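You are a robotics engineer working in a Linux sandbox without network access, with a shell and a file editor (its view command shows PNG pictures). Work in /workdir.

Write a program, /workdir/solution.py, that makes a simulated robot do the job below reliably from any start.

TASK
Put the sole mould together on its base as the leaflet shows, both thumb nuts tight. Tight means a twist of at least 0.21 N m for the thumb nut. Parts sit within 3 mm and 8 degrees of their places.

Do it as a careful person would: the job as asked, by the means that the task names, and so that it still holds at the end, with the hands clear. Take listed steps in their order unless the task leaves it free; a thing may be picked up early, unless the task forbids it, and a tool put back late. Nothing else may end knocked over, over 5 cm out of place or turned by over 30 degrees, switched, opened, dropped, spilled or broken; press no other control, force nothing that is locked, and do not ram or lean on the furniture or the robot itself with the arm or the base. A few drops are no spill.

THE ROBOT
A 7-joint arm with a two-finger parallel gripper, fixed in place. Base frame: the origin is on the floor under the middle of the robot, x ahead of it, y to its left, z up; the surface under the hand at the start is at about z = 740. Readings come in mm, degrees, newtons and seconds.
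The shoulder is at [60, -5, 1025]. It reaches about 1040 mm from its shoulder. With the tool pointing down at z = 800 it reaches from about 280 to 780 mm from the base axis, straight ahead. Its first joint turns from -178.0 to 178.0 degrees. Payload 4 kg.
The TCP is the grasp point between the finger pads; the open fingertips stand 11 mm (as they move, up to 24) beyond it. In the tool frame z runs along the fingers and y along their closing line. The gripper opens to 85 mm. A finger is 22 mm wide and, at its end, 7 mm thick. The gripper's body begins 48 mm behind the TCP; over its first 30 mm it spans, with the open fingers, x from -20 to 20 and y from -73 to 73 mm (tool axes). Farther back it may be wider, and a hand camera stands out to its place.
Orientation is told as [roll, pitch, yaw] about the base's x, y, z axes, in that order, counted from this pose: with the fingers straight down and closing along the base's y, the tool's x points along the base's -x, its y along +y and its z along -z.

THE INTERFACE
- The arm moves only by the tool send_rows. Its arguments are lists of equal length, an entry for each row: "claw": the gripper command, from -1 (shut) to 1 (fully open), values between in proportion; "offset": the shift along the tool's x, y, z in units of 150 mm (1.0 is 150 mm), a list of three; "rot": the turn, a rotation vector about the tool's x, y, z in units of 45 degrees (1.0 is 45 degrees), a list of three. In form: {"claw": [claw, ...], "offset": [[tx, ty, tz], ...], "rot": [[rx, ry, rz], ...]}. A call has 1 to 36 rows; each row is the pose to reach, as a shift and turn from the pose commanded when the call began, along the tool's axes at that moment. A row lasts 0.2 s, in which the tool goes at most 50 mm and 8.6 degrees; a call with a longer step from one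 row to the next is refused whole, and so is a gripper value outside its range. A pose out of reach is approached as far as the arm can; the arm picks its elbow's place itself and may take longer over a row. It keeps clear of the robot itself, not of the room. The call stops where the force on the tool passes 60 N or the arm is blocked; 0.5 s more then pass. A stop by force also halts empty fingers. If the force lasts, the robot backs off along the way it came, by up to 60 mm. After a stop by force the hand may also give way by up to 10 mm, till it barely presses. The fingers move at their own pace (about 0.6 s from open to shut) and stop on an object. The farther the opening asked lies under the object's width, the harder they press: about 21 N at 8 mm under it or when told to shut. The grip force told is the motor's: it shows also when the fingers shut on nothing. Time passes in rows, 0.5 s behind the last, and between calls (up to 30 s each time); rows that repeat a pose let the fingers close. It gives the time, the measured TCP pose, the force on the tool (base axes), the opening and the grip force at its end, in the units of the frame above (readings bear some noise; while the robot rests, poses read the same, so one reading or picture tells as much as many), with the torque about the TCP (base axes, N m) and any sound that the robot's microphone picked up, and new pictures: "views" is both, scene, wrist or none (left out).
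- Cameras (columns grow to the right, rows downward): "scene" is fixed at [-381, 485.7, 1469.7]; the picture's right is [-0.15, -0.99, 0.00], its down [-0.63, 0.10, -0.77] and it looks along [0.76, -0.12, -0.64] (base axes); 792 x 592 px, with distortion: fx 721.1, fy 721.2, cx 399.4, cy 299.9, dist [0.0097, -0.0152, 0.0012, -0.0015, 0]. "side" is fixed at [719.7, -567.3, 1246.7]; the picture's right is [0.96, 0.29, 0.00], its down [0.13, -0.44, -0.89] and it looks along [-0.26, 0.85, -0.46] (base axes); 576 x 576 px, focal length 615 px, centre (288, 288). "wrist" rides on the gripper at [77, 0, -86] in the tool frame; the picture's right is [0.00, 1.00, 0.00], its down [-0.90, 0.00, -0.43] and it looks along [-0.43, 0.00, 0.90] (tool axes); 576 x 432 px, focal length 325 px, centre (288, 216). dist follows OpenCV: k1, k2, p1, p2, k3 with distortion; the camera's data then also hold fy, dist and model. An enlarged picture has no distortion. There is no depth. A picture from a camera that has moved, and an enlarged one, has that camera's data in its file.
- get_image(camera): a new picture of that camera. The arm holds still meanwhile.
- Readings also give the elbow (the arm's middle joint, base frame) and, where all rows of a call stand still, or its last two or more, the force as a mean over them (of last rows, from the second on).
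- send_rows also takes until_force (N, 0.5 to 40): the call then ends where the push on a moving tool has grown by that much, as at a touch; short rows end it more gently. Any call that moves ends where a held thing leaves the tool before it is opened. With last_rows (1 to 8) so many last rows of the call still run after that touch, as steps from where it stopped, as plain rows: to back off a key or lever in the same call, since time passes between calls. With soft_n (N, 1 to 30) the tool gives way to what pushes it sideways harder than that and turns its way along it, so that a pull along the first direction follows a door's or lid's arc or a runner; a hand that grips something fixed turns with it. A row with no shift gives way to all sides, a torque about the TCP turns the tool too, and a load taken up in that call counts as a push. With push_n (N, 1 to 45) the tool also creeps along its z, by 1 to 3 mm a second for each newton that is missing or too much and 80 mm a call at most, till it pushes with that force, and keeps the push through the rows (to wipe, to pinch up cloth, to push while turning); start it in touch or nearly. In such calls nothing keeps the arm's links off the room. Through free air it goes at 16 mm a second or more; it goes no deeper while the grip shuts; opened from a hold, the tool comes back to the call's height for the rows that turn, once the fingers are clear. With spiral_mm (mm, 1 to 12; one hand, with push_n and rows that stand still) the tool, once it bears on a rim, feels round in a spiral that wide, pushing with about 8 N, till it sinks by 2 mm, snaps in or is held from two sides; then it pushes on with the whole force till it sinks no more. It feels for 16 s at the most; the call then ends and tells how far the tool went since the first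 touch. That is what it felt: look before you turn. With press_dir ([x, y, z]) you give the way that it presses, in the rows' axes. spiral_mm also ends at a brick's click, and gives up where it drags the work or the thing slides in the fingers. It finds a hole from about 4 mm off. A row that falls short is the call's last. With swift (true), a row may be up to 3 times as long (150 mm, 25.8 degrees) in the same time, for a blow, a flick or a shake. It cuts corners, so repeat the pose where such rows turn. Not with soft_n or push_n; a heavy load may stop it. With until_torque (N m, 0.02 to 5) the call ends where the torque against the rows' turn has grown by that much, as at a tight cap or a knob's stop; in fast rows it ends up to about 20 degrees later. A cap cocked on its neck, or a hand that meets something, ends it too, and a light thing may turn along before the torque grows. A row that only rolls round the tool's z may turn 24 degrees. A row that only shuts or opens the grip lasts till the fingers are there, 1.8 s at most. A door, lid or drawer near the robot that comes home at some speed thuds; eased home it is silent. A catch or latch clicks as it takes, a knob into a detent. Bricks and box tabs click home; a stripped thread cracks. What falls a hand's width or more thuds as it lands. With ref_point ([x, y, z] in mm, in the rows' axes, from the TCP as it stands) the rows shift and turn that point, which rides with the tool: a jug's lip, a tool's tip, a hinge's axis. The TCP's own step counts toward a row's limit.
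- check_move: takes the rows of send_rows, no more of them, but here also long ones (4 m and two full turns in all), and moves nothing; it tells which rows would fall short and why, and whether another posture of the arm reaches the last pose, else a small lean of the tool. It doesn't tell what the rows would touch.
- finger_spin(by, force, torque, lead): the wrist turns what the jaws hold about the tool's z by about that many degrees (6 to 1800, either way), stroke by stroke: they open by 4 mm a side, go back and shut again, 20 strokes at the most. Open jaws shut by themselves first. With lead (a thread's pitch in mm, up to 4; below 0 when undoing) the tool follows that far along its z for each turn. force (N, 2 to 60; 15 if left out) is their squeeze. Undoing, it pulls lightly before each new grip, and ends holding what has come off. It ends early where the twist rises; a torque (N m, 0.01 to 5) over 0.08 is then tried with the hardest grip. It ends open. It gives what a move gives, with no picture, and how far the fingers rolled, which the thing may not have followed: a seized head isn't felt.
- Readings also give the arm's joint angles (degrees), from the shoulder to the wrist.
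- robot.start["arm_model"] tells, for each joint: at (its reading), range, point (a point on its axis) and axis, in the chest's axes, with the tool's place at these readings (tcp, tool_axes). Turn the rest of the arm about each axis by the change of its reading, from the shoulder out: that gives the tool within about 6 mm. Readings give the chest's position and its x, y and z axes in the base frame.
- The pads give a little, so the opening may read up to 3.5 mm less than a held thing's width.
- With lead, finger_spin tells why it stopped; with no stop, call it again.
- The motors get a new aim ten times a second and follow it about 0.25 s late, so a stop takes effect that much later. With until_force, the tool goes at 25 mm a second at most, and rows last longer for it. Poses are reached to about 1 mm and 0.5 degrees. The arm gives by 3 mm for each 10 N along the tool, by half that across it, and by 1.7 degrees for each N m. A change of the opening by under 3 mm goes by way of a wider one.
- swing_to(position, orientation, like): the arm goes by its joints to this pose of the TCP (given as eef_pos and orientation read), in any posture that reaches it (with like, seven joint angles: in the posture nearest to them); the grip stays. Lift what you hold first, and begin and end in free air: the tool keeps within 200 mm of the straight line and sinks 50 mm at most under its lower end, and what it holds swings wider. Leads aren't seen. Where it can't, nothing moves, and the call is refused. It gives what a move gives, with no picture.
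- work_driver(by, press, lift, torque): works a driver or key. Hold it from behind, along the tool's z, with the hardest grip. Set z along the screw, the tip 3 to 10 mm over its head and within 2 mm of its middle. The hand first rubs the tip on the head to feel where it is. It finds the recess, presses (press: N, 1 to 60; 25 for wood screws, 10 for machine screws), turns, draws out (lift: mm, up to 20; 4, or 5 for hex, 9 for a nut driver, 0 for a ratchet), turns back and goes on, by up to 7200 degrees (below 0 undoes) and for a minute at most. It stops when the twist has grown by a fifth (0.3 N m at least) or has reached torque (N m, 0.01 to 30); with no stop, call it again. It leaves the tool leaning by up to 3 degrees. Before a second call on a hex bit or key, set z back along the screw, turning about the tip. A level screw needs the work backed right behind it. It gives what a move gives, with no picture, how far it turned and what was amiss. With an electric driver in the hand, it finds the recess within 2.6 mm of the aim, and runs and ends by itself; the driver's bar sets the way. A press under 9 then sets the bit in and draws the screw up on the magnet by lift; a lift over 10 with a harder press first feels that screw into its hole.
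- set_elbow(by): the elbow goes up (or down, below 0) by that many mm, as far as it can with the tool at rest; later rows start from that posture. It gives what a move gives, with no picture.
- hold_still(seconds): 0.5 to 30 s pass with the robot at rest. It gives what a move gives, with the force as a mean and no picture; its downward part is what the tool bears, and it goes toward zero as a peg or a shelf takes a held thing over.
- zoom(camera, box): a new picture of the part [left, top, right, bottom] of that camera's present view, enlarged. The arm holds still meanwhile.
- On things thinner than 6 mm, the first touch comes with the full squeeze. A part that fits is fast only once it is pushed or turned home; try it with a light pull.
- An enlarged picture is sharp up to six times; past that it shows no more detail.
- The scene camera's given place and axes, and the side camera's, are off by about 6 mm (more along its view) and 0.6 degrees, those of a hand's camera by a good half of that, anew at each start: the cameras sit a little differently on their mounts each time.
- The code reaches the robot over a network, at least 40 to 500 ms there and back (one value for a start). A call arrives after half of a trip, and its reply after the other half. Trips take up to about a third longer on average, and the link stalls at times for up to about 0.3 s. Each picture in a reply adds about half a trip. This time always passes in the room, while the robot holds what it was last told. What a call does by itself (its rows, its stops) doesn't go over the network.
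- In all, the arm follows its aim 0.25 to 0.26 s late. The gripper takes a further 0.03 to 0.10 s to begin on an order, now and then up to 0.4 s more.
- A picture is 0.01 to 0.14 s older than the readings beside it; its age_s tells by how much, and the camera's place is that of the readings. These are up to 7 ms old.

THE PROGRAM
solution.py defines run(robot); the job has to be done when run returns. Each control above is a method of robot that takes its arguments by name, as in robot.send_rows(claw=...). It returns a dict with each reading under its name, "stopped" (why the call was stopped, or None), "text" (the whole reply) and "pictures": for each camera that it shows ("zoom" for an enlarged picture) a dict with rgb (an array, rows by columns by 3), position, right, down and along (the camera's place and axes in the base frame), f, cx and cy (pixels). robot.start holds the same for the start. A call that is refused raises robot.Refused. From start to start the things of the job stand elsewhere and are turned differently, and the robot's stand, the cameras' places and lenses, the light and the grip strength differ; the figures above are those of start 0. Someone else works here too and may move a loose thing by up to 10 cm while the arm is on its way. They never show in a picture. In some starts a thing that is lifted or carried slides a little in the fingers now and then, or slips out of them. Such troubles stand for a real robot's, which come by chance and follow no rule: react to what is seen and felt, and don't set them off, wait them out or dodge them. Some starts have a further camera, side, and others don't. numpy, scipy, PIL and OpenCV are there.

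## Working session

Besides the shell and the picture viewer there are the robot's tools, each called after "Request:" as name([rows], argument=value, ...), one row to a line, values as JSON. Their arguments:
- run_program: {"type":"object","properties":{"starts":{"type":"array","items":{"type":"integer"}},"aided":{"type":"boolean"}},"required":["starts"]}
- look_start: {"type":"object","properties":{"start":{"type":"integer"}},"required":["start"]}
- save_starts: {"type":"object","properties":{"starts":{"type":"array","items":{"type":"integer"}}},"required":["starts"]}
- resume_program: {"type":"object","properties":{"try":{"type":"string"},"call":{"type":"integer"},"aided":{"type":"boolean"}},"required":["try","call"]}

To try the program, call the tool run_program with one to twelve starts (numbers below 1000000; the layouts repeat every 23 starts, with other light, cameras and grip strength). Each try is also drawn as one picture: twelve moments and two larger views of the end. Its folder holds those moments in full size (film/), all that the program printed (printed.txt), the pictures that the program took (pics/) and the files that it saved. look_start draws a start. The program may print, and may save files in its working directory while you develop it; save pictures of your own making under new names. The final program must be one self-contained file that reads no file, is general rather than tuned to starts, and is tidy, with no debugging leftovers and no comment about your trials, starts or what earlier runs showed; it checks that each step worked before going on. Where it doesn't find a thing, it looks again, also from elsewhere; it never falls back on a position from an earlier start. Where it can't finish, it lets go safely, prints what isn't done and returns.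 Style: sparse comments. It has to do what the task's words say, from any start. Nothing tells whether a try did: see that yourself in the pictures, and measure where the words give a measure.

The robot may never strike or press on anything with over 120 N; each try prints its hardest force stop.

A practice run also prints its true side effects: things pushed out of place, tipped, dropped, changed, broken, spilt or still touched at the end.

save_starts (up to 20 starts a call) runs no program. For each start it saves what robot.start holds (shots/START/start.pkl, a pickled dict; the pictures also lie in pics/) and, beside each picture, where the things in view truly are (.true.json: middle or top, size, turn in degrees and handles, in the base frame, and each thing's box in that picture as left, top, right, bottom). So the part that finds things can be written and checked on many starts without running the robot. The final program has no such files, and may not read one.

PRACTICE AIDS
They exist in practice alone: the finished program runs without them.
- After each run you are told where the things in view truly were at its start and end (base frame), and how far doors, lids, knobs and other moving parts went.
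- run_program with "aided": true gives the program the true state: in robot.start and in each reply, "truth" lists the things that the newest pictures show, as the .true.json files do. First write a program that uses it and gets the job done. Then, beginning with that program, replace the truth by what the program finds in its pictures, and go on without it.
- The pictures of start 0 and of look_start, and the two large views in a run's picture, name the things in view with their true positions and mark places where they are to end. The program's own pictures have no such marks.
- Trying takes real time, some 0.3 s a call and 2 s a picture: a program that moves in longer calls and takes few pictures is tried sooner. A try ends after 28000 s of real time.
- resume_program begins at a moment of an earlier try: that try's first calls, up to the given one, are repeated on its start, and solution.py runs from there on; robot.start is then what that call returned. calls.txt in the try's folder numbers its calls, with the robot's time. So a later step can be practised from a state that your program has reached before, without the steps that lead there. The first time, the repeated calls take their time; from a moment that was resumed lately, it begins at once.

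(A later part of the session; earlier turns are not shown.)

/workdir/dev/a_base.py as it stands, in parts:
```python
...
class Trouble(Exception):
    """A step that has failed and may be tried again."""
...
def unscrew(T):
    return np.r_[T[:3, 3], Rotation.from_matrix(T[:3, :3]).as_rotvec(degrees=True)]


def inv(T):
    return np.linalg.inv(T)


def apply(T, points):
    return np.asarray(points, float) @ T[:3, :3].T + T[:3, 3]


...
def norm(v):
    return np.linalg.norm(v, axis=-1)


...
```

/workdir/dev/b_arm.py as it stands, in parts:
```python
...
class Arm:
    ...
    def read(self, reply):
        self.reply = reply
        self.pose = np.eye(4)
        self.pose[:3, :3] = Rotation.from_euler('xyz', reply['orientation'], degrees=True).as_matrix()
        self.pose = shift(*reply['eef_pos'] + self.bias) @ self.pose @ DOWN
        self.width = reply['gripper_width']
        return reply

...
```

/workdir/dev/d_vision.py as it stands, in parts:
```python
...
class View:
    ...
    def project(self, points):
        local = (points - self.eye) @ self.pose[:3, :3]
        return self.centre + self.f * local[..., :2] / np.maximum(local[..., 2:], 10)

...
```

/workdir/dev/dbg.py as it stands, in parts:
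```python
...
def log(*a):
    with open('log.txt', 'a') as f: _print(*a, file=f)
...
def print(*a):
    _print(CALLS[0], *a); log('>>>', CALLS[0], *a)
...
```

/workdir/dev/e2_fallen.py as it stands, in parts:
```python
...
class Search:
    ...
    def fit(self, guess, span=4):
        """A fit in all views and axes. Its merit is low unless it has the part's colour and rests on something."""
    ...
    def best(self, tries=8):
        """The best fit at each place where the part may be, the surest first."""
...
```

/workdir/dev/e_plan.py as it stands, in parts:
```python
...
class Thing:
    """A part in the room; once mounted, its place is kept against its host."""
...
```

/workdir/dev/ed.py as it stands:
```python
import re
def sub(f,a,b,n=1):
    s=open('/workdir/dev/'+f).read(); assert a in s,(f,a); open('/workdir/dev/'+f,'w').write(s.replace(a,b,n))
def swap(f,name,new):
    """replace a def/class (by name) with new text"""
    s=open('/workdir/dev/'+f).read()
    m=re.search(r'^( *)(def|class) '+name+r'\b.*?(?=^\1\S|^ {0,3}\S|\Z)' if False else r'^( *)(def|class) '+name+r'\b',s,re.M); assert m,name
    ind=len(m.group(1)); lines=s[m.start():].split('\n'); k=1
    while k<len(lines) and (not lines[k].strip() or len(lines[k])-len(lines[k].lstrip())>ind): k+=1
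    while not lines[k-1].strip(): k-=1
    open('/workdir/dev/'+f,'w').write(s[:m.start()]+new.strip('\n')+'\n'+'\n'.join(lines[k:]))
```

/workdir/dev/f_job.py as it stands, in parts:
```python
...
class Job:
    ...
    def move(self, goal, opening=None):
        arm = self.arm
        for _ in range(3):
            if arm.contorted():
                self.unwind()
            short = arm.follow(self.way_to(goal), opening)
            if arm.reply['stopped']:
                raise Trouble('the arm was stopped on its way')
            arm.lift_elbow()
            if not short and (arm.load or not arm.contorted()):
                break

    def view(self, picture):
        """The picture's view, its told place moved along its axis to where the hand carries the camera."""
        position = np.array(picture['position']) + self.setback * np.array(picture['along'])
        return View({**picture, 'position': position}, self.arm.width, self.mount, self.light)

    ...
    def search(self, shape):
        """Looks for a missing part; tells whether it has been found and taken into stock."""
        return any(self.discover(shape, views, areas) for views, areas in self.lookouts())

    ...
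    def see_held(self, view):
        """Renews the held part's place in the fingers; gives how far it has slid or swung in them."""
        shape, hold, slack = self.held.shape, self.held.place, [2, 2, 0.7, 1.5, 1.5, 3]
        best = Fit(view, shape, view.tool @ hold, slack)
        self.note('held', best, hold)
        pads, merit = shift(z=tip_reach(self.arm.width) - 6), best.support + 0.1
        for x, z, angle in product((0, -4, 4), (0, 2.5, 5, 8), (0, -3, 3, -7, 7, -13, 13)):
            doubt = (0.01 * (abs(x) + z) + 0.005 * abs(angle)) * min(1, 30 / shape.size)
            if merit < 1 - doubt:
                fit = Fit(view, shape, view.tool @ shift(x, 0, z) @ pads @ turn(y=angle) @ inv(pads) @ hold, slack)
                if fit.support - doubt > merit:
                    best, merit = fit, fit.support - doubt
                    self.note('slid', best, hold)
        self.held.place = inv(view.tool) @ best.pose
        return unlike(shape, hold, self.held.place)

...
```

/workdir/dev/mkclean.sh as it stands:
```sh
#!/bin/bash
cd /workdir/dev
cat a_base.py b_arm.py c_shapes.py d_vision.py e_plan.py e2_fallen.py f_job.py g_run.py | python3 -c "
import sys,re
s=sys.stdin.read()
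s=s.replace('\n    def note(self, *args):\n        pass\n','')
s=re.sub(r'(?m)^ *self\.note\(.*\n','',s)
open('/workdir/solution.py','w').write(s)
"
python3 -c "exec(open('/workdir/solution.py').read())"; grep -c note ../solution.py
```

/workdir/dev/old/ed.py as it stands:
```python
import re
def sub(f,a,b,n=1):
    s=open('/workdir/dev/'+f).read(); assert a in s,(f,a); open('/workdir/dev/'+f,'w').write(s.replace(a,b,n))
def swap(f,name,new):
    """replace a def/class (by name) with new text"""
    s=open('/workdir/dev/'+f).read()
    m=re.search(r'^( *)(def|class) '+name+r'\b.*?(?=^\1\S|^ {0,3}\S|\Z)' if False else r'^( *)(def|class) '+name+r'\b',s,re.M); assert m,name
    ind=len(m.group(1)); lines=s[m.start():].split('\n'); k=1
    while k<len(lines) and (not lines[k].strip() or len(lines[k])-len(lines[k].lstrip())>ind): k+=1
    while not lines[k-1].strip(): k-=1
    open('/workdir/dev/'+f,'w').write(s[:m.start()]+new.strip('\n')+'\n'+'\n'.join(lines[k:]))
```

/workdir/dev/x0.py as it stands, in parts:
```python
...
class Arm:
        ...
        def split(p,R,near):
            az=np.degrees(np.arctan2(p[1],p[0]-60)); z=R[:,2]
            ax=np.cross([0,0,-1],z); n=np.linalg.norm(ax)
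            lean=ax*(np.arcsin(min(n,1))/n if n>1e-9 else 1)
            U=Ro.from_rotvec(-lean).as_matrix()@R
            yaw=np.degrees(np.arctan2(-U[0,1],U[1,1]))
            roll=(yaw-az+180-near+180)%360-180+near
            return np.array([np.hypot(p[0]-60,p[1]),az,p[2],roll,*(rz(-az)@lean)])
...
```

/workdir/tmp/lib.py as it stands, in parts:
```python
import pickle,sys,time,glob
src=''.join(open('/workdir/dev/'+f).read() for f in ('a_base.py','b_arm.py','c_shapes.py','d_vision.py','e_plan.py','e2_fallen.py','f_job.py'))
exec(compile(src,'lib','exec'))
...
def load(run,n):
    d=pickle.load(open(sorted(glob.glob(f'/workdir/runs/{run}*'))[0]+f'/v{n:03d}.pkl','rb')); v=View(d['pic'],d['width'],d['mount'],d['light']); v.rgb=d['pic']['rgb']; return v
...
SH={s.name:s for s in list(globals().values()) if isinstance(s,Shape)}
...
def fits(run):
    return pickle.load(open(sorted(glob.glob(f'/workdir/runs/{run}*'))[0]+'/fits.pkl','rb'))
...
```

View /workdir/tmp/s.png

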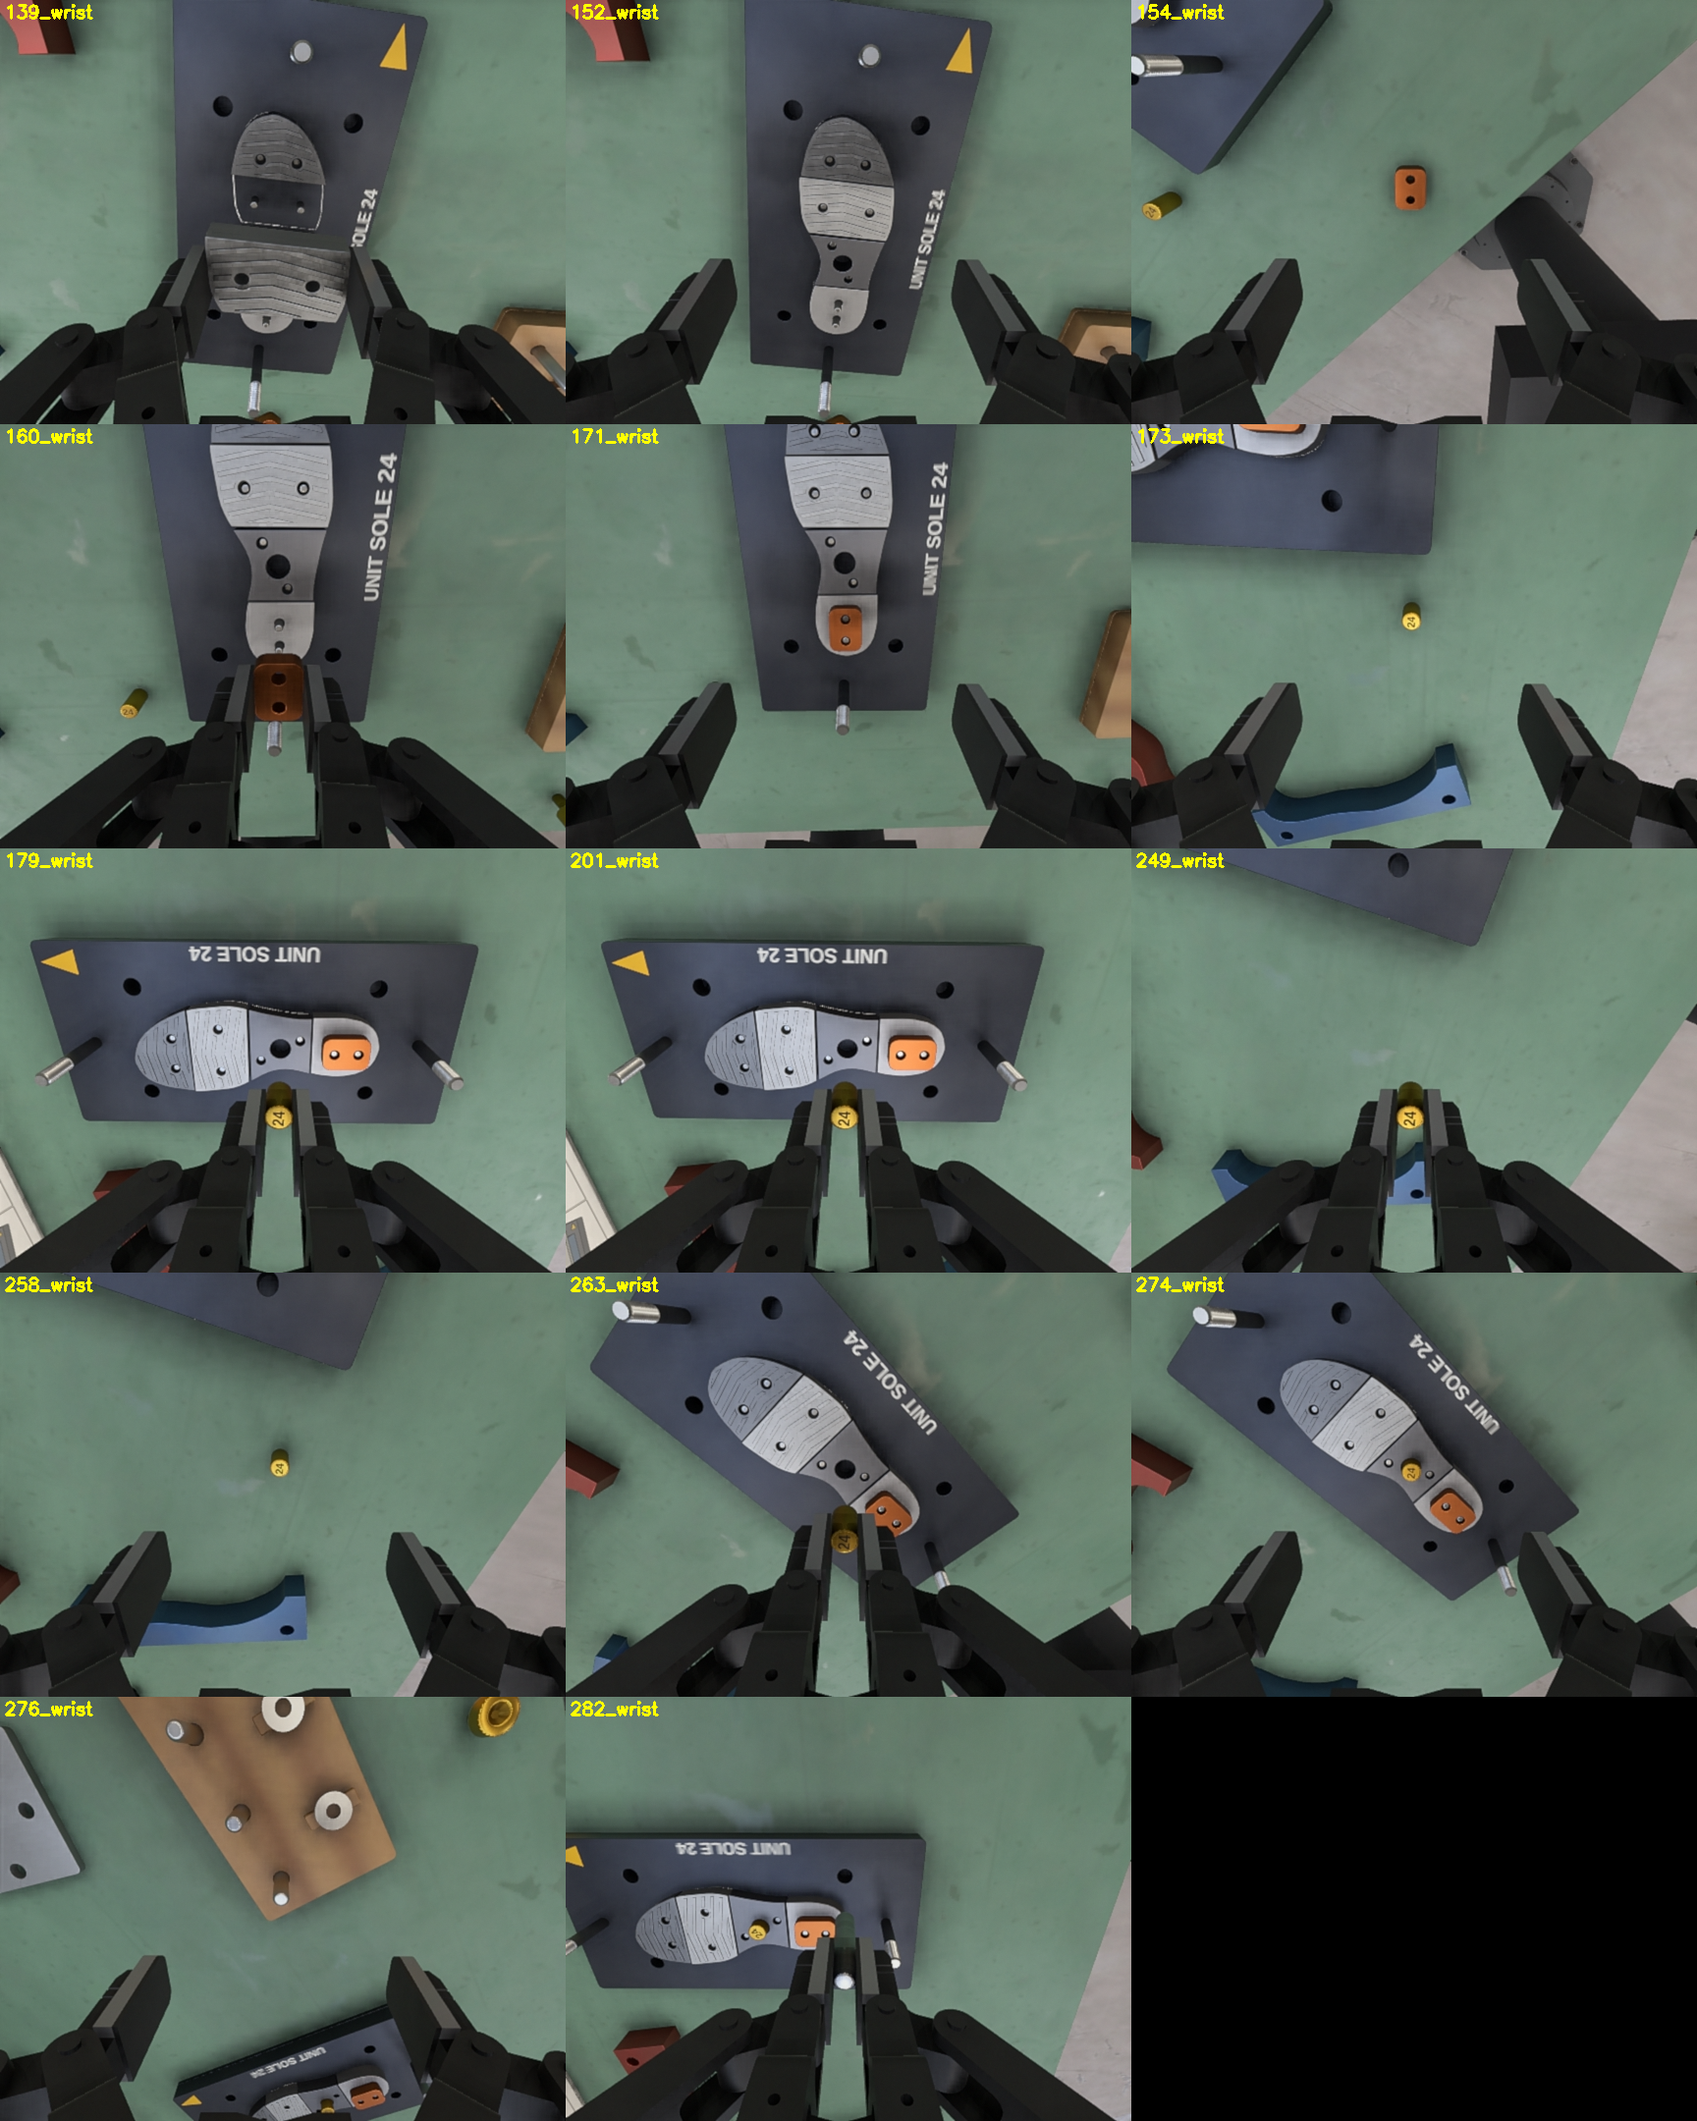

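```bash
cd /workdir; python3 - <<'E'
import glob,re
for f in sorted(glob.glob('runs/0[34]*/log.txt')):
    L=open(f).read().splitlines()
    for i,l in enumerate(L):
        if ' held ' in l and i+1<len(L) and ' slid ' in L[i+1]:
            j=i+1
            while ' slid ' in L[j+1][:12]: j+=1
            k=j+1; downs=[]
            while k<len(L) and (' track ' in L[k] or ' down ' in L[k]):
                if ' down ' in L[k]: downs.append(re.search(r'err \[(.*?)\]',L[k]).group(1).split()[2])
                k+=1
            print(f.split('/')[1], re.sub(r' F .*','',l)[8:], '\n      ->', L[j][12:], len(downs), downs[:1], downs[-1:], '|', L[k][:40] if k<len(L) else '')
E
```

```text
033_start37     v61 blue side frame q0.65 u0.72 s0.61 [ 0.6  0.1 -1.8 -0.1 -2.7 -0.1] 
      -> v61 blue side frame q0.94 u0.91 s0.67 [ 0.9 -0.1 -3.7 -0.3 -3.8  0.2] 0 [] [] | >>> 273 Trying again: the blue side fram
033_start48     v59 red side frame q0.87 u0.93 s0.61 [-2.7 -0.2 -4.   0.1  6.2 -0.3] 
      -> ng again: the red side frame has slid in the fingers. 0 [] [] | 269 setdown 0.0 6 [258.5 491.4 740.2] 53
034_start70     v17 waist insert q0.13 u0.29 s0.77 [-2.1  0.6  0.  -0.3  0.8 -0.5] 
      -> v17 waist insert q1.00 u1.00 s0.81 [ 2.5 -1.  -1.2  0.3  2.4 -0.7] 1 ['-0.5'] ['-0.5'] |  50 placed  v18 waist insert q0.96 u0.97
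038_start102     v32 size plug q0.48 u0.63 s0.60 [ 0.5  0.3 -0.2 -0.2  0.4 -0. ] 
      -> v32 size plug q0.95 u0.92 s0.60 [ 0.5  1.5 -2.6 -0.8  0.4 -0. ] 2 ['8.7'] ['-2.5'] | 150 placed  v33 size plug q1.00 u0.82 s1
038_start106     v34 size plug q0.81 u0.80 s0.60 [ 0.9  0.2 -0.4  0.3  0.3  0. ] 
      -> v34 size plug q1.00 u0.97 s0.60 [ 0.8  2.7 -4.7 -1.2 -0.3 -0. ] 8 ['7.6'] ['7.9'] | 156 held    v35 size plug q1.00 u0.92 s0
038_start109     v26 ball insert q0.23 u0.39 s0.76 [ 2.9  1.7 -0.2  0.8 -3.5 -0.1] 
      -> v26 ball insert q0.98 u0.99 s0.78 [ 0.7  0.5 -6.2  0.3 -3.3 -0.4] 1 ['-0.3'] ['-0.3'] | 102 placed  v27 ball insert q0.98 u0.98 
038_start109     v53 lid q0.98 u0.98 s0.72 [ 0.   0.8 -8.  -0.8  0.1  0.1] 
      -> ng again: the lid has slid in the fingers. 0 [] [] | 250 setdown 0.0 6 [233.  532.6 740.3] 56
038_start111     v41 guide pin q0.69 u0.59 s0.73 [ 0.5  1.5  0.   1.3 -1.1 -0. ] 
      -> v41 guide pin q0.81 u0.82 s0.73 [-0.1  2.6  0.2  2.6 -0.6 -0. ] 6 ['14.9'] ['0.1'] | 208 placed  v42 guide pin q0.73 u0.73 s1
039_start115     v68 guide pin q0.88 u0.76 s0.73 [ 0.   0.4 -0.2  0.8 -0.9  0. ] 
      -> v68 guide pin q0.94 u0.98 s0.77 [ 0.2  1.7 -2.4  0.3 -1.  -0. ] 1 ['-2.3'] ['-2.3'] | 288 placed  v69 guide pin q1.00 u1.00 s1
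039_start115     v80 blue side frame q0.35 u0.53 s0.62 [-0.4  0.8  1.3  0.7  0.7 -0.3] 
      -> v80 blue side frame q0.96 u0.89 s0.78 [-0.3 -0.  -5.3  0.4 -4.5  0.2] 0 [] [] | >>> 347 Trying again: the blue side fram
039_start115     v83 blue side frame q0.70 u0.76 s0.65 [-1.8  0.7 -0.2  1.1  0.8 -0.2] 
      -> v83 blue side frame q0.97 u0.88 s0.73 [-0.2 -0.1 -2.6  0.2 -2.3  0.1] 1 ['0.'] ['0.'] | 374 placed  v84 blue side frame q0.98 u0
039_start116     v32 size plug q0.77 u0.83 s0.63 [-0.4  0.2 -0.3  0.3  0.4  0. ] 
      -> v32 size plug q1.00 u0.97 s0.66 [-0.4  1.6 -2.7 -0.4 -0.  -0. ] 5 ['9.5'] ['-2.2'] | 146 placed  v33 size plug q1.00 u0.78 s1
039_start117     v75 blue side frame q0.95 u0.76 s0.54 [-0.2  1.   0.   1.3  0.7  0.1] 
      -> v75 blue side frame q0.92 u0.90 s0.52 [-0.6  1.1  1.   1.5  1.6  0.1] 1 ['1.3'] ['1.3'] | 324 placed  v76 blue side frame q0.94 u0
039_start118     v116 blue side frame q0.70 u0.74 s0.58 [ 0.2 -0.6 -3.1  0.3 -2.  -0.1] 
      -> v116 blue side frame q0.93 u0.94 s0.58 [ 0.5 -0.7 -4.6 -0.1 -3.3 -0.2] 0 [] [] | >>> 436 Trying again: the blue side fram
039_start119     v94 blue side frame q0.86 u0.73 s0.54 [ 0.1  0.3 -0.4  1.2  0.4  0.4] 
      -> v94 blue side frame q0.86 u0.88 s0.54 [-0.1  0.5  0.1  1.4  0.9  0.4] 1 ['0.5'] ['0.5'] | 357 placed  v95 blue side frame q0.98 u0
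039_start122     v30 size plug q0.72 u0.81 s0.51 [ 0.6  0.2 -0.3  0.4  0.2  0. ] 
      -> v30 size plug q1.00 u1.00 s0.57 [ 0.6  1.4 -2.9 -1.7 -0.5  0. ] 1 ['-2.5'] ['-2.5'] | 150 placed  v31 size plug q0.77 u0.70 s1
039_start126     v98 lid q0.72 u0.76 s0.49 [-0.5 -0.3 -4.1 -0.1  0.8 -0.1] 
      -> v98 lid q0.90 u0.93 s0.52 [-0.4 -0.2 -4.8  0.1  0.1 -0.2] 0 [] [] | 505 held    v100 lid q0.89 u0.91 s0.53 [
```

```bash
cd /workdir/dev; cat > /tmp/x.py <<'E'
from ed import *
f='f_job.py'
sub(f,'''        for x, z, angle in product((0, -4, 4), (0, 2.5, 5, 8), (0, -3, 3, -7, 7, -13, 13)):
''','''        unmoved = view.project(apply(best.pose, shape.corners))
        for x, z, angle in product((0, -4, 4), (0, 2.5, 5, 8), (0, -3, 3, -7, 7, -13, 13)):
''')
sub(f,'''                if fit.support - doubt > merit:
''','''                # A small part looks much the same anywhere along the line of sight: only a shift across it counts.
                if fit.support - doubt > merit and norm(view.project(apply(fit.pose, shape.corners)) - unmoved).max() > 2.5:
''')
sub(f,"raise Trouble('the arm was stopped on its way')","raise Trouble(f\"a move was {arm.reply['stopped'].split(';')[0]}\")")
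E
PYTHONPATH=. python3 /tmp/x.py
cd ../tmp; cat > r4.py <<'E'
from lib import *
class A: pass
for f in sorted(glob.glob('/workdir/runs/03[3-9]*/fits.pkl')):
    run=f.split('/')[-2]; F=pickle.load(open(f,'rb'))
    for a,b in zip(F,F[1:]):
        if a['what']=='held' and b['what']=='slid':
            try: v=load(run,a['n'])
            except Exception: continue
            job=Job.__new__(Job); job.arm=A(); job.arm.width=v.width; hold=inv(v.tool)@a['guess']; job.held=Thing(SH[a['shape']],hold)
            job.see_held(v); last=[x for x in F if x['what']=='slid' and x['n']==a['n']][-1]; s=SH[a['shape']]
            px=norm(v.project(apply(last['pose'],s.corners))-v.project(apply(a['pose'],s.corners))).max()
            print(run,a['shape'],'px',round(px,1),'old',unscrew(inv(a['guess'])@last['pose']),'new',unscrew(inv(hold)@job.held.place))
E
OMP_NUM_THREADS=1 python3 r4.py
```

```text
033_start37 blue side frame px 7.4 old [ 0.87 -0.09 -3.7  -0.25 -3.8   0.18] new [ 0.87 -0.09 -3.7  -0.25 -3.8   0.18]
034_start70 waist insert px 14.8 old [ 2.51 -1.04 -1.23  0.28  2.38 -0.68] new [ 2.51 -1.04 -1.23  0.28  2.38 -0.68]
038_start102 size plug px 0.9 old [ 0.47  1.54 -2.64 -0.78  0.38 -0.  ] new [ 0.33  3.97 -7.98 -4.53  0.51 -0.04]
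038_start106 size plug px 1.5 old [ 0.83  2.66 -4.68 -1.18 -0.35 -0.  ] new [ 0.94  0.17 -0.36  0.33  0.26  0.  ]
038_start109 ball insert px 15.3 old [ 0.67  0.53 -6.17  0.29 -3.3  -0.43] new [ 0.67  0.53 -6.17  0.29 -3.3  -0.43]
038_start111 guide pin px 2.3 old [-0.05  2.63  0.15  2.61 -0.6  -0.02] new [ 0.5   1.52  0.03  1.27 -1.1  -0.  ]
039_start115 guide pin px 0.6 old [ 0.17  1.72 -2.38  0.33 -0.98 -0.03] new [ 0.01  0.42 -0.18  0.77 -0.87  0.  ]
039_start115 blue side frame px 27.1 old [-0.31 -0.04 -5.27  0.36 -4.45  0.22] new [-0.31 -0.04 -5.27  0.36 -4.45  0.22]
039_start115 blue side frame px 16.2 old [-0.2  -0.07 -2.65  0.21 -2.33  0.11] new [-0.2  -0.07 -2.65  0.21 -2.33  0.11]
039_start116 size plug px 0.9 old [-0.38  1.58 -2.71 -0.41 -0.04 -0.  ] new [-0.39  0.23 -0.32  0.25  0.37  0.  ]
039_start117 blue side frame px 5.5 old [-0.64  1.08  0.95  1.53  1.61  0.14] new [-0.64  1.08  0.95  1.53  1.61  0.14]
039_start118 blue side frame px 6.8 old [ 0.48 -0.72 -4.56 -0.09 -3.3  -0.16] new [ 0.48 -0.72 -4.56 -0.09 -3.3  -0.16]
039_start119 blue side frame px 3.1 old [-0.08  0.48  0.07  1.45  0.88  0.4 ] new [-0.08  0.48  0.07  1.45  0.88  0.4 ]
039_start122 size plug px 1.3 old [ 0.57  1.4  -2.86 -1.74 -0.52  0.02] new [ 0.63  0.18 -0.3   0.35  0.25  0.  ]
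039_start126 lid px 4.2 old [-0.41 -0.16 -4.85  0.12  0.09 -0.2 ] new [-0.41 -0.16 -4.85  0.12  0.09 -0.2 ]
```

```bash
cd /workdir/dev; sed -i 's/- unmoved).max() > 2.5:/- unmoved).mean() > 2.2:/' f_job.py; cd ../tmp; sed -i 's/s.corners))).max()/s.corners))).mean()/' r4.py; OMP_NUM_THREADS=1 python3 r4.py
```

```text
033_start37 blue side frame px 3.4 old [ 0.87 -0.09 -3.7  -0.25 -3.8   0.18] new [ 0.87 -0.09 -3.7  -0.25 -3.8   0.18]
034_start70 waist insert px 12.0 old [ 2.51 -1.04 -1.23  0.28  2.38 -0.68] new [ 2.51 -1.04 -1.23  0.28  2.38 -0.68]
038_start102 size plug px 0.6 old [ 0.47  1.54 -2.64 -0.78  0.38 -0.  ] new [ 0.54  0.26 -0.17 -0.17  0.41 -0.  ]
038_start106 size plug px 1.0 old [ 0.83  2.66 -4.68 -1.18 -0.35 -0.  ] new [ 0.94  0.17 -0.36  0.33  0.26  0.  ]
038_start109 ball insert px 13.3 old [ 0.67  0.53 -6.17  0.29 -3.3  -0.43] new [ 0.67  0.53 -6.17  0.29 -3.3  -0.43]
038_start111 guide pin px 0.8 old [-0.05  2.63  0.15  2.61 -0.6  -0.02] new [ 0.5   1.52  0.03  1.27 -1.1  -0.  ]
039_start115 guide pin px 0.4 old [ 0.17  1.72 -2.38  0.33 -0.98 -0.03] new [ 0.01  0.42 -0.18  0.77 -0.87  0.  ]
039_start115 blue side frame px 12.1 old [-0.31 -0.04 -5.27  0.36 -4.45  0.22] new [-0.31 -0.04 -5.27  0.36 -4.45  0.22]
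039_start115 blue side frame px 7.4 old [-0.2  -0.07 -2.65  0.21 -2.33  0.11] new [-0.2  -0.07 -2.65  0.21 -2.33  0.11]
039_start116 size plug px 0.6 old [-0.38  1.58 -2.71 -0.41 -0.04 -0.  ] new [-0.39  0.23 -0.32  0.25  0.37  0.  ]
039_start117 blue side frame px 2.5 old [-0.64  1.08  0.95  1.53  1.61  0.14] new [-0.64  1.08  0.95  1.53  1.61  0.14]
039_start118 blue side frame px 1.9 old [ 0.48 -0.72 -4.56 -0.09 -3.3  -0.16] new [ 0.54 -0.74 -4.82 -0.12 -3.5  -0.16]
039_start119 blue side frame px 1.3 old [-0.08  0.48  0.07  1.45  0.88  0.4 ] new [ 0.13  0.34 -0.35  1.15  0.36  0.42]
039_start122 size plug px 1.0 old [ 0.57  1.4  -2.86 -1.74 -0.52  0.02] new [ 0.63  0.18 -0.3   0.35  0.25  0.  ]
039_start126 lid px 2.0 old [-0.41 -0.16 -4.85  0.12  0.09 -0.2 ] new [-0.54 -0.26 -4.12 -0.07  0.77 -0.13]
```

```bash
cd /workdir/dev; ./mkclean.sh; cp ../solution.py clean_v2.py; mkdir -p old12; cp [a-g]*_*.py old12/; diff clean_v1.py clean_v2.py; cat a_base.py; sed -n 1,60p c_shapes.py; python3 -m pyflakes ../solution.py 2>&1 | head; grep -n "#" ../solution.py | cut -c1-170
```

```text
0
4c4
< from itertools import chain, islice, product
---
> from itertools import islice, product
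1259c1259
<                 raise Trouble('the arm was stopped on its way')
---
>                 raise Trouble(f"a move was {arm.reply['stopped'].split(';')[0]}")
1305c1305,1308
<                 return self.take_stock(views)
---
>                 self.take_stock(views)
>                 if self.missing(RACK):
>                     raise Trouble('the rack is not in sight')
>                 return self.insist(self.complete_stock)
1308c1311,1319
<         raise Stuck('the base was not found')
---
>         raise Stuck('the base or the rack was not found')
> 
>     def complete_stock(self):
>         """Looks for the parts that were hidden or aren't upright, as they may be in the fingers' way."""
>         if any(self.missing(shape) for shape in RACKED):
>             self.take_stock(self.look_round(self.of(RACK)[0].pose[:3, 3]))
>         for shape, _, _ in STEPS:
>             if self.missing(shape):
>                 self.search(shape)
1370c1381
<             poses = chain(self.racked(views, shape), self.standing(views, shape, self.table))
---
>             poses = self.racked(views, shape) if shape in RACKED else self.standing(views, shape, self.table)
1391,1406c1402,1425
<         """Looks for a missing part and takes it into stock."""
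<         for views, areas in self.lookouts():
<             for pose in self.racked(views, shape):
<                 return self.things.append(Thing(shape, pose))
<             fits = []
<             for area in areas:
<                 near = [view for view in views if norm(view.eye[:2] - area[:2]) < 350]
<                 if len(near) > 1 and all(fit.merit < 0.82 for fit in fits):
<                     fits += Search(near, shape, self.things, self.relief(shift(*area))).best()
<             if any(self.inspect(shape, fit.pose) for fit in sorted(fits, key=lambda f: -f.merit)[:3] if fit.merit > 0.5):
<                 return
<             for z in (self.table, self.table + PLATE) if shape is PIN else (self.table,):
<                 for pose in islice((T for T in self.standing(views, shape, z) if self.votes(views, shape, T) > 1), 2):
<                     if self.votes(self.look_round(pose[:3, 3]), shape, pose) > 1 + (shape is PIN):
<                         return self.things.append(Thing(shape, pose)) if shape is PIN else self.admit(shape, pose)
<         raise Stuck(f'the {shape.name} was not found')
---
>         """Looks for a missing part; tells whether it has been found and taken into stock."""
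>         return any(self.discover(shape, views, areas) for views, areas in self.lookouts())
> 
>     def discover(self, shape, views, areas):
>         """Looks through one set of views: in the rack, then for the part lying in any way, then for it standing."""
>         for pose in self.racked(views, shape):
>             self.things.append(Thing(shape, pose))
>             return True
>         fits = []
>         for area in areas:
>             near = [view for view in views if norm(view.eye[:2] - area[:2]) < 350]
>             if len(near) > 1 and all(fit.merit < 0.82 for fit in fits):
>                 fits += Search(near, shape, self.things, self.relief(shift(*area))).best()
>         if any(self.inspect(shape, fit.pose) for fit in sorted(fits, key=lambda f: -f.merit)[:3] if fit.merit > 0.5):
>             return True
>         for z in (self.table, self.table + PLATE) if shape is PIN else (self.table,):
>             for pose in islice((T for T in self.standing(views, shape, z) if self.votes(views, shape, T) > 1), 2):
>                 if self.votes(self.look_round(pose[:3, 3]), shape, pose) > 1 + (shape is PIN):
>                     if shape is PIN:
>                         self.things.append(Thing(shape, pose))
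>                     else:
>                         self.admit(shape, pose)
>                     return True
>         return False
1460c1479
<         pose, others = thing.pose, [t for t in self.of(thing.shape) if t is not thing]
---
>         pose, others = thing.pose, [t for t in self.of(thing.shape, False) if t is not thing]
1469a1489,1490
>         # Studs and letters pass for a pin in a single view, so a pin is only known at its own place.
>         roams = thing.shape is not PIN and before[2, 3] < self.table + 2
1472c1493
<             if self.spot(thing, view, 8) or before[2, 3] < self.table + 2 and self.spot(thing, view, 130):
---
>             if self.spot(thing, view, 8) or roams and self.spot(thing, view, 130):
1575a1597
>         unmoved = view.project(apply(best.pose, shape.corners))
1580c1602,1603
<                 if fit.support - doubt > merit:
---
>                 # A small part looks much the same anywhere along the line of sight: only a shift across it counts.
>                 if fit.support - doubt > merit and norm(view.project(apply(fit.pose, shape.corners)) - unmoved).mean() > 2.2:
1665,1666c1688,1689
<             if self.missing(shape):
<                 self.search(shape)
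---
>             if self.missing(shape) and not self.search(shape):
>                 raise Stuck(f'the {shape.name} was not found')
"""Assembles the sole mould as its leaflet shows. Units: mm, degrees, newtons; poses are 4 x 4 matrices."""
from copy import copy
from functools import lru_cache
from itertools import islice, product

import cv2
import numpy as np
from scipy.optimize import least_squares
from scipy.spatial import cKDTree
from scipy.spatial.transform import Rotation

UP = np.array([0.0, 0.0, 1.0])
DOWN = np.diag([-1.0, 1.0, -1.0, 1.0])


class Trouble(Exception):
    """A step that has failed and may be tried again."""


class Stuck(Exception):
    """A step that can't be done."""


# ---------------------------------------------------------------- geometry

def shift(x=0.0, y=0.0, z=0.0):
    T = np.eye(4)
    T[:3, 3] = x, y, z
    return T


def turn(x=0.0, y=0.0, z=0.0):
    T = np.eye(4)
    T[:3, :3] = cv2.Rodrigues(np.radians([x, y, z]).astype(float))[0]
    return T


def screw(v):
    return shift(*v[:3]) @ turn(*v[3:6])


def unscrew(T):
    return np.r_[T[:3, 3], Rotation.from_matrix(T[:3, :3]).as_rotvec(degrees=True)]


def inv(T):
    return np.linalg.inv(T)


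def apply(T, points):
    return np.asarray(points, float) @ T[:3, :3].T + T[:3, 3]


def raised(T, dz):
    return shift(z=dz) @ T


def flat(x, y, z, yaw):
    return shift(x, y, z) @ turn(z=yaw)


def heading(T):
    return np.degrees(np.arctan2(T[1, 0] - T[0, 1], T[0, 0] + T[1, 1]))


def slant(T):
    return np.degrees(np.arccos(np.clip(T[2, 2], -1, 1)))


def wrap(angle):
    return (angle + 180) % 360 - 180


def norm(v):
    return np.linalg.norm(v, axis=-1)


def apart(A, B):
    return norm(A[:2, 3] - B[:2, 3])


# ---------------------------------------------------------------- parts

def disc(r, x=0.0, y=0.0):
    a = (np.arange(48) + 0.5) * np.pi / 24
    return np.c_[x + r * np.cos(a), y + r * np.sin(a)]


def slab(length, width, r, x=0.0, y=0.0):
    return disc(r, x, y) + np.sign(disc(1)) * [length / 2 - r, width / 2 - r]


def pairs(*numbers):
    return np.reshape(numbers, (-1, 2)).astype(float)


def lifted(xy, z):
    return np.c_[xy, np.full(len(xy), float(z))]


def trace(polygon):
    """Points spread along a closed polygon, and the outward normals there."""
    sides = np.roll(polygon, -1, 0) - polygon
    ends = np.r_[0, np.cumsum(norm(sides))]
    count = int(np.clip(ends[-1], 20, 70 + ends[-1] / 5))
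    at = (np.arange(count) + 0.5) * ends[-1] / count
    i = np.searchsorted(ends, at) - 1
    along = sides[i] / norm(sides[i])[:, None]
    sense = np.sign(cv2.contourArea(polygon.astype(np.float32), True))
    return polygon[i] + along * (at - ends[i])[:, None], sense * along[:, ::-1] * [1, -1]


class Prism:
    """An upright piece of a part; holes are (x, y, radius), marks are polygons on its top alone."""

    def __init__(self, outline, low, high, holes=(), marks=(), shows='top sides foot'):
        self.outline, self.low, self.high, self.shows = outline, low, high, shows
        self.holes = [disc(r, x, y) for x, y, r in holes]
        self.rim = trace(outline)
        self.inner = [trace(p) for p in [*self.holes, *marks]]
        sides = np.roll(outline, -1, 0) - outline
        self.walls = sides[:, ::-1] * [1, -1] / norm(sides)[:, None] * np.sign(cv2.contourArea(outline.astype(np.float32), True))
        self.sharp = (self.walls * np.roll(self.walls, 1, 0)).sum(1) < 0.7
        self.corners = np.vstack([lifted(outline, low), lifted(outline, high)])
        self.levels = np.linspace(low, high, 2 + int((high - low) / 2.5))

    def edges(self, eye):
        """Points, directions and kinds (0 rim, 1 hole or mark, 2 side) of the edges turned to the eye."""
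        (xy, out), far, lines = self.rim, norm(eye), []
        wall = ((eye[:2] - xy) * out).sum(1) * max(self.high - self.low, 6 * (eye[2] < 0.7 * far)) > 1.5 * far
        for name, z, rise, inner in (('top', self.high, eye[2] - self.high, self.inner),
                                     ('foot', self.low, self.low - eye[2], self.inner[:len(self.holes)])):
            if name in self.shows:
                lines.append((xy, out, z, 0) if rise > 0 else (xy[wall], out[wall], z, 2))
            lines += [(p, n, z, 1) for p, n in inner if rise > 0.3 * far]
        rows = [np.column_stack([lifted(p, z), -n[:, 1], n[:, 0], np.tile([0, kind], (len(p), 1))]) for p, n, z, kind in lines]
        if 'sides' in self.shows and norm(eye[:2]) > (0.6 if self.sharp.any() else 0.25) * far:
            facing = ((eye[:2] - self.outline) * self.walls).sum(1) > 0
            uprights = self.outline[(facing != np.roll(facing, 1)) | (facing & self.sharp)]
            rows += [[(x, y, z, 0, 0, 1, 2) for z in np.arange(self.low + 1, self.high - 0.5, 1.5)] for x, y in uprights]
        return np.vstack([np.zeros((0, 7)), *rows])
python3.13: No module named pyflakes
24:# ---------------------------------------------------------------- geometry
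82:# ---------------------------------------------------------------- arm
266:# ---------------------------------------------------------------- parts
374:# The base where its brass mark, which tells the toe's end, is out of sight.
426:# In the leaflet's order: the part, the part that takes it, and its seat there.
437:# ---------------------------------------------------------------- vision
440:# log(red / green), log(blue / green), tolerance, least and most brightness against the table
744:# ---------------------------------------------------------------- planning
895:# ---------------------------------------------------------------- fallen parts
897:# What counts as left to do, in quarter turns, for a flat part that is let go leaning and tips over by itself.
934:            # Steel that doesn't lie level mirrors the table and looks dark.
1134:        # The fingertips ride up over a slim round part unless they reach well past its axis.
1200:# ---------------------------------------------------------------- the job
1218:    # ------------------------------------------------------------ moving and looking
1298:    # ------------------------------------------------------------ keeping stock
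1436:        # Beside what isn't table, such as the leaflet with its pictures of the parts, a find has to be surer.
1489:        # Studs and letters pass for a pin in a single view, so a pin is only known at its own place.
1544:    # ------------------------------------------------------------ handling
1602:                # A small part looks much the same anywhere along the line of sight: only a shift across it counts.
1808:                # One nut alone would lever the lid up: it stops short of its washer till the other one bears.
```

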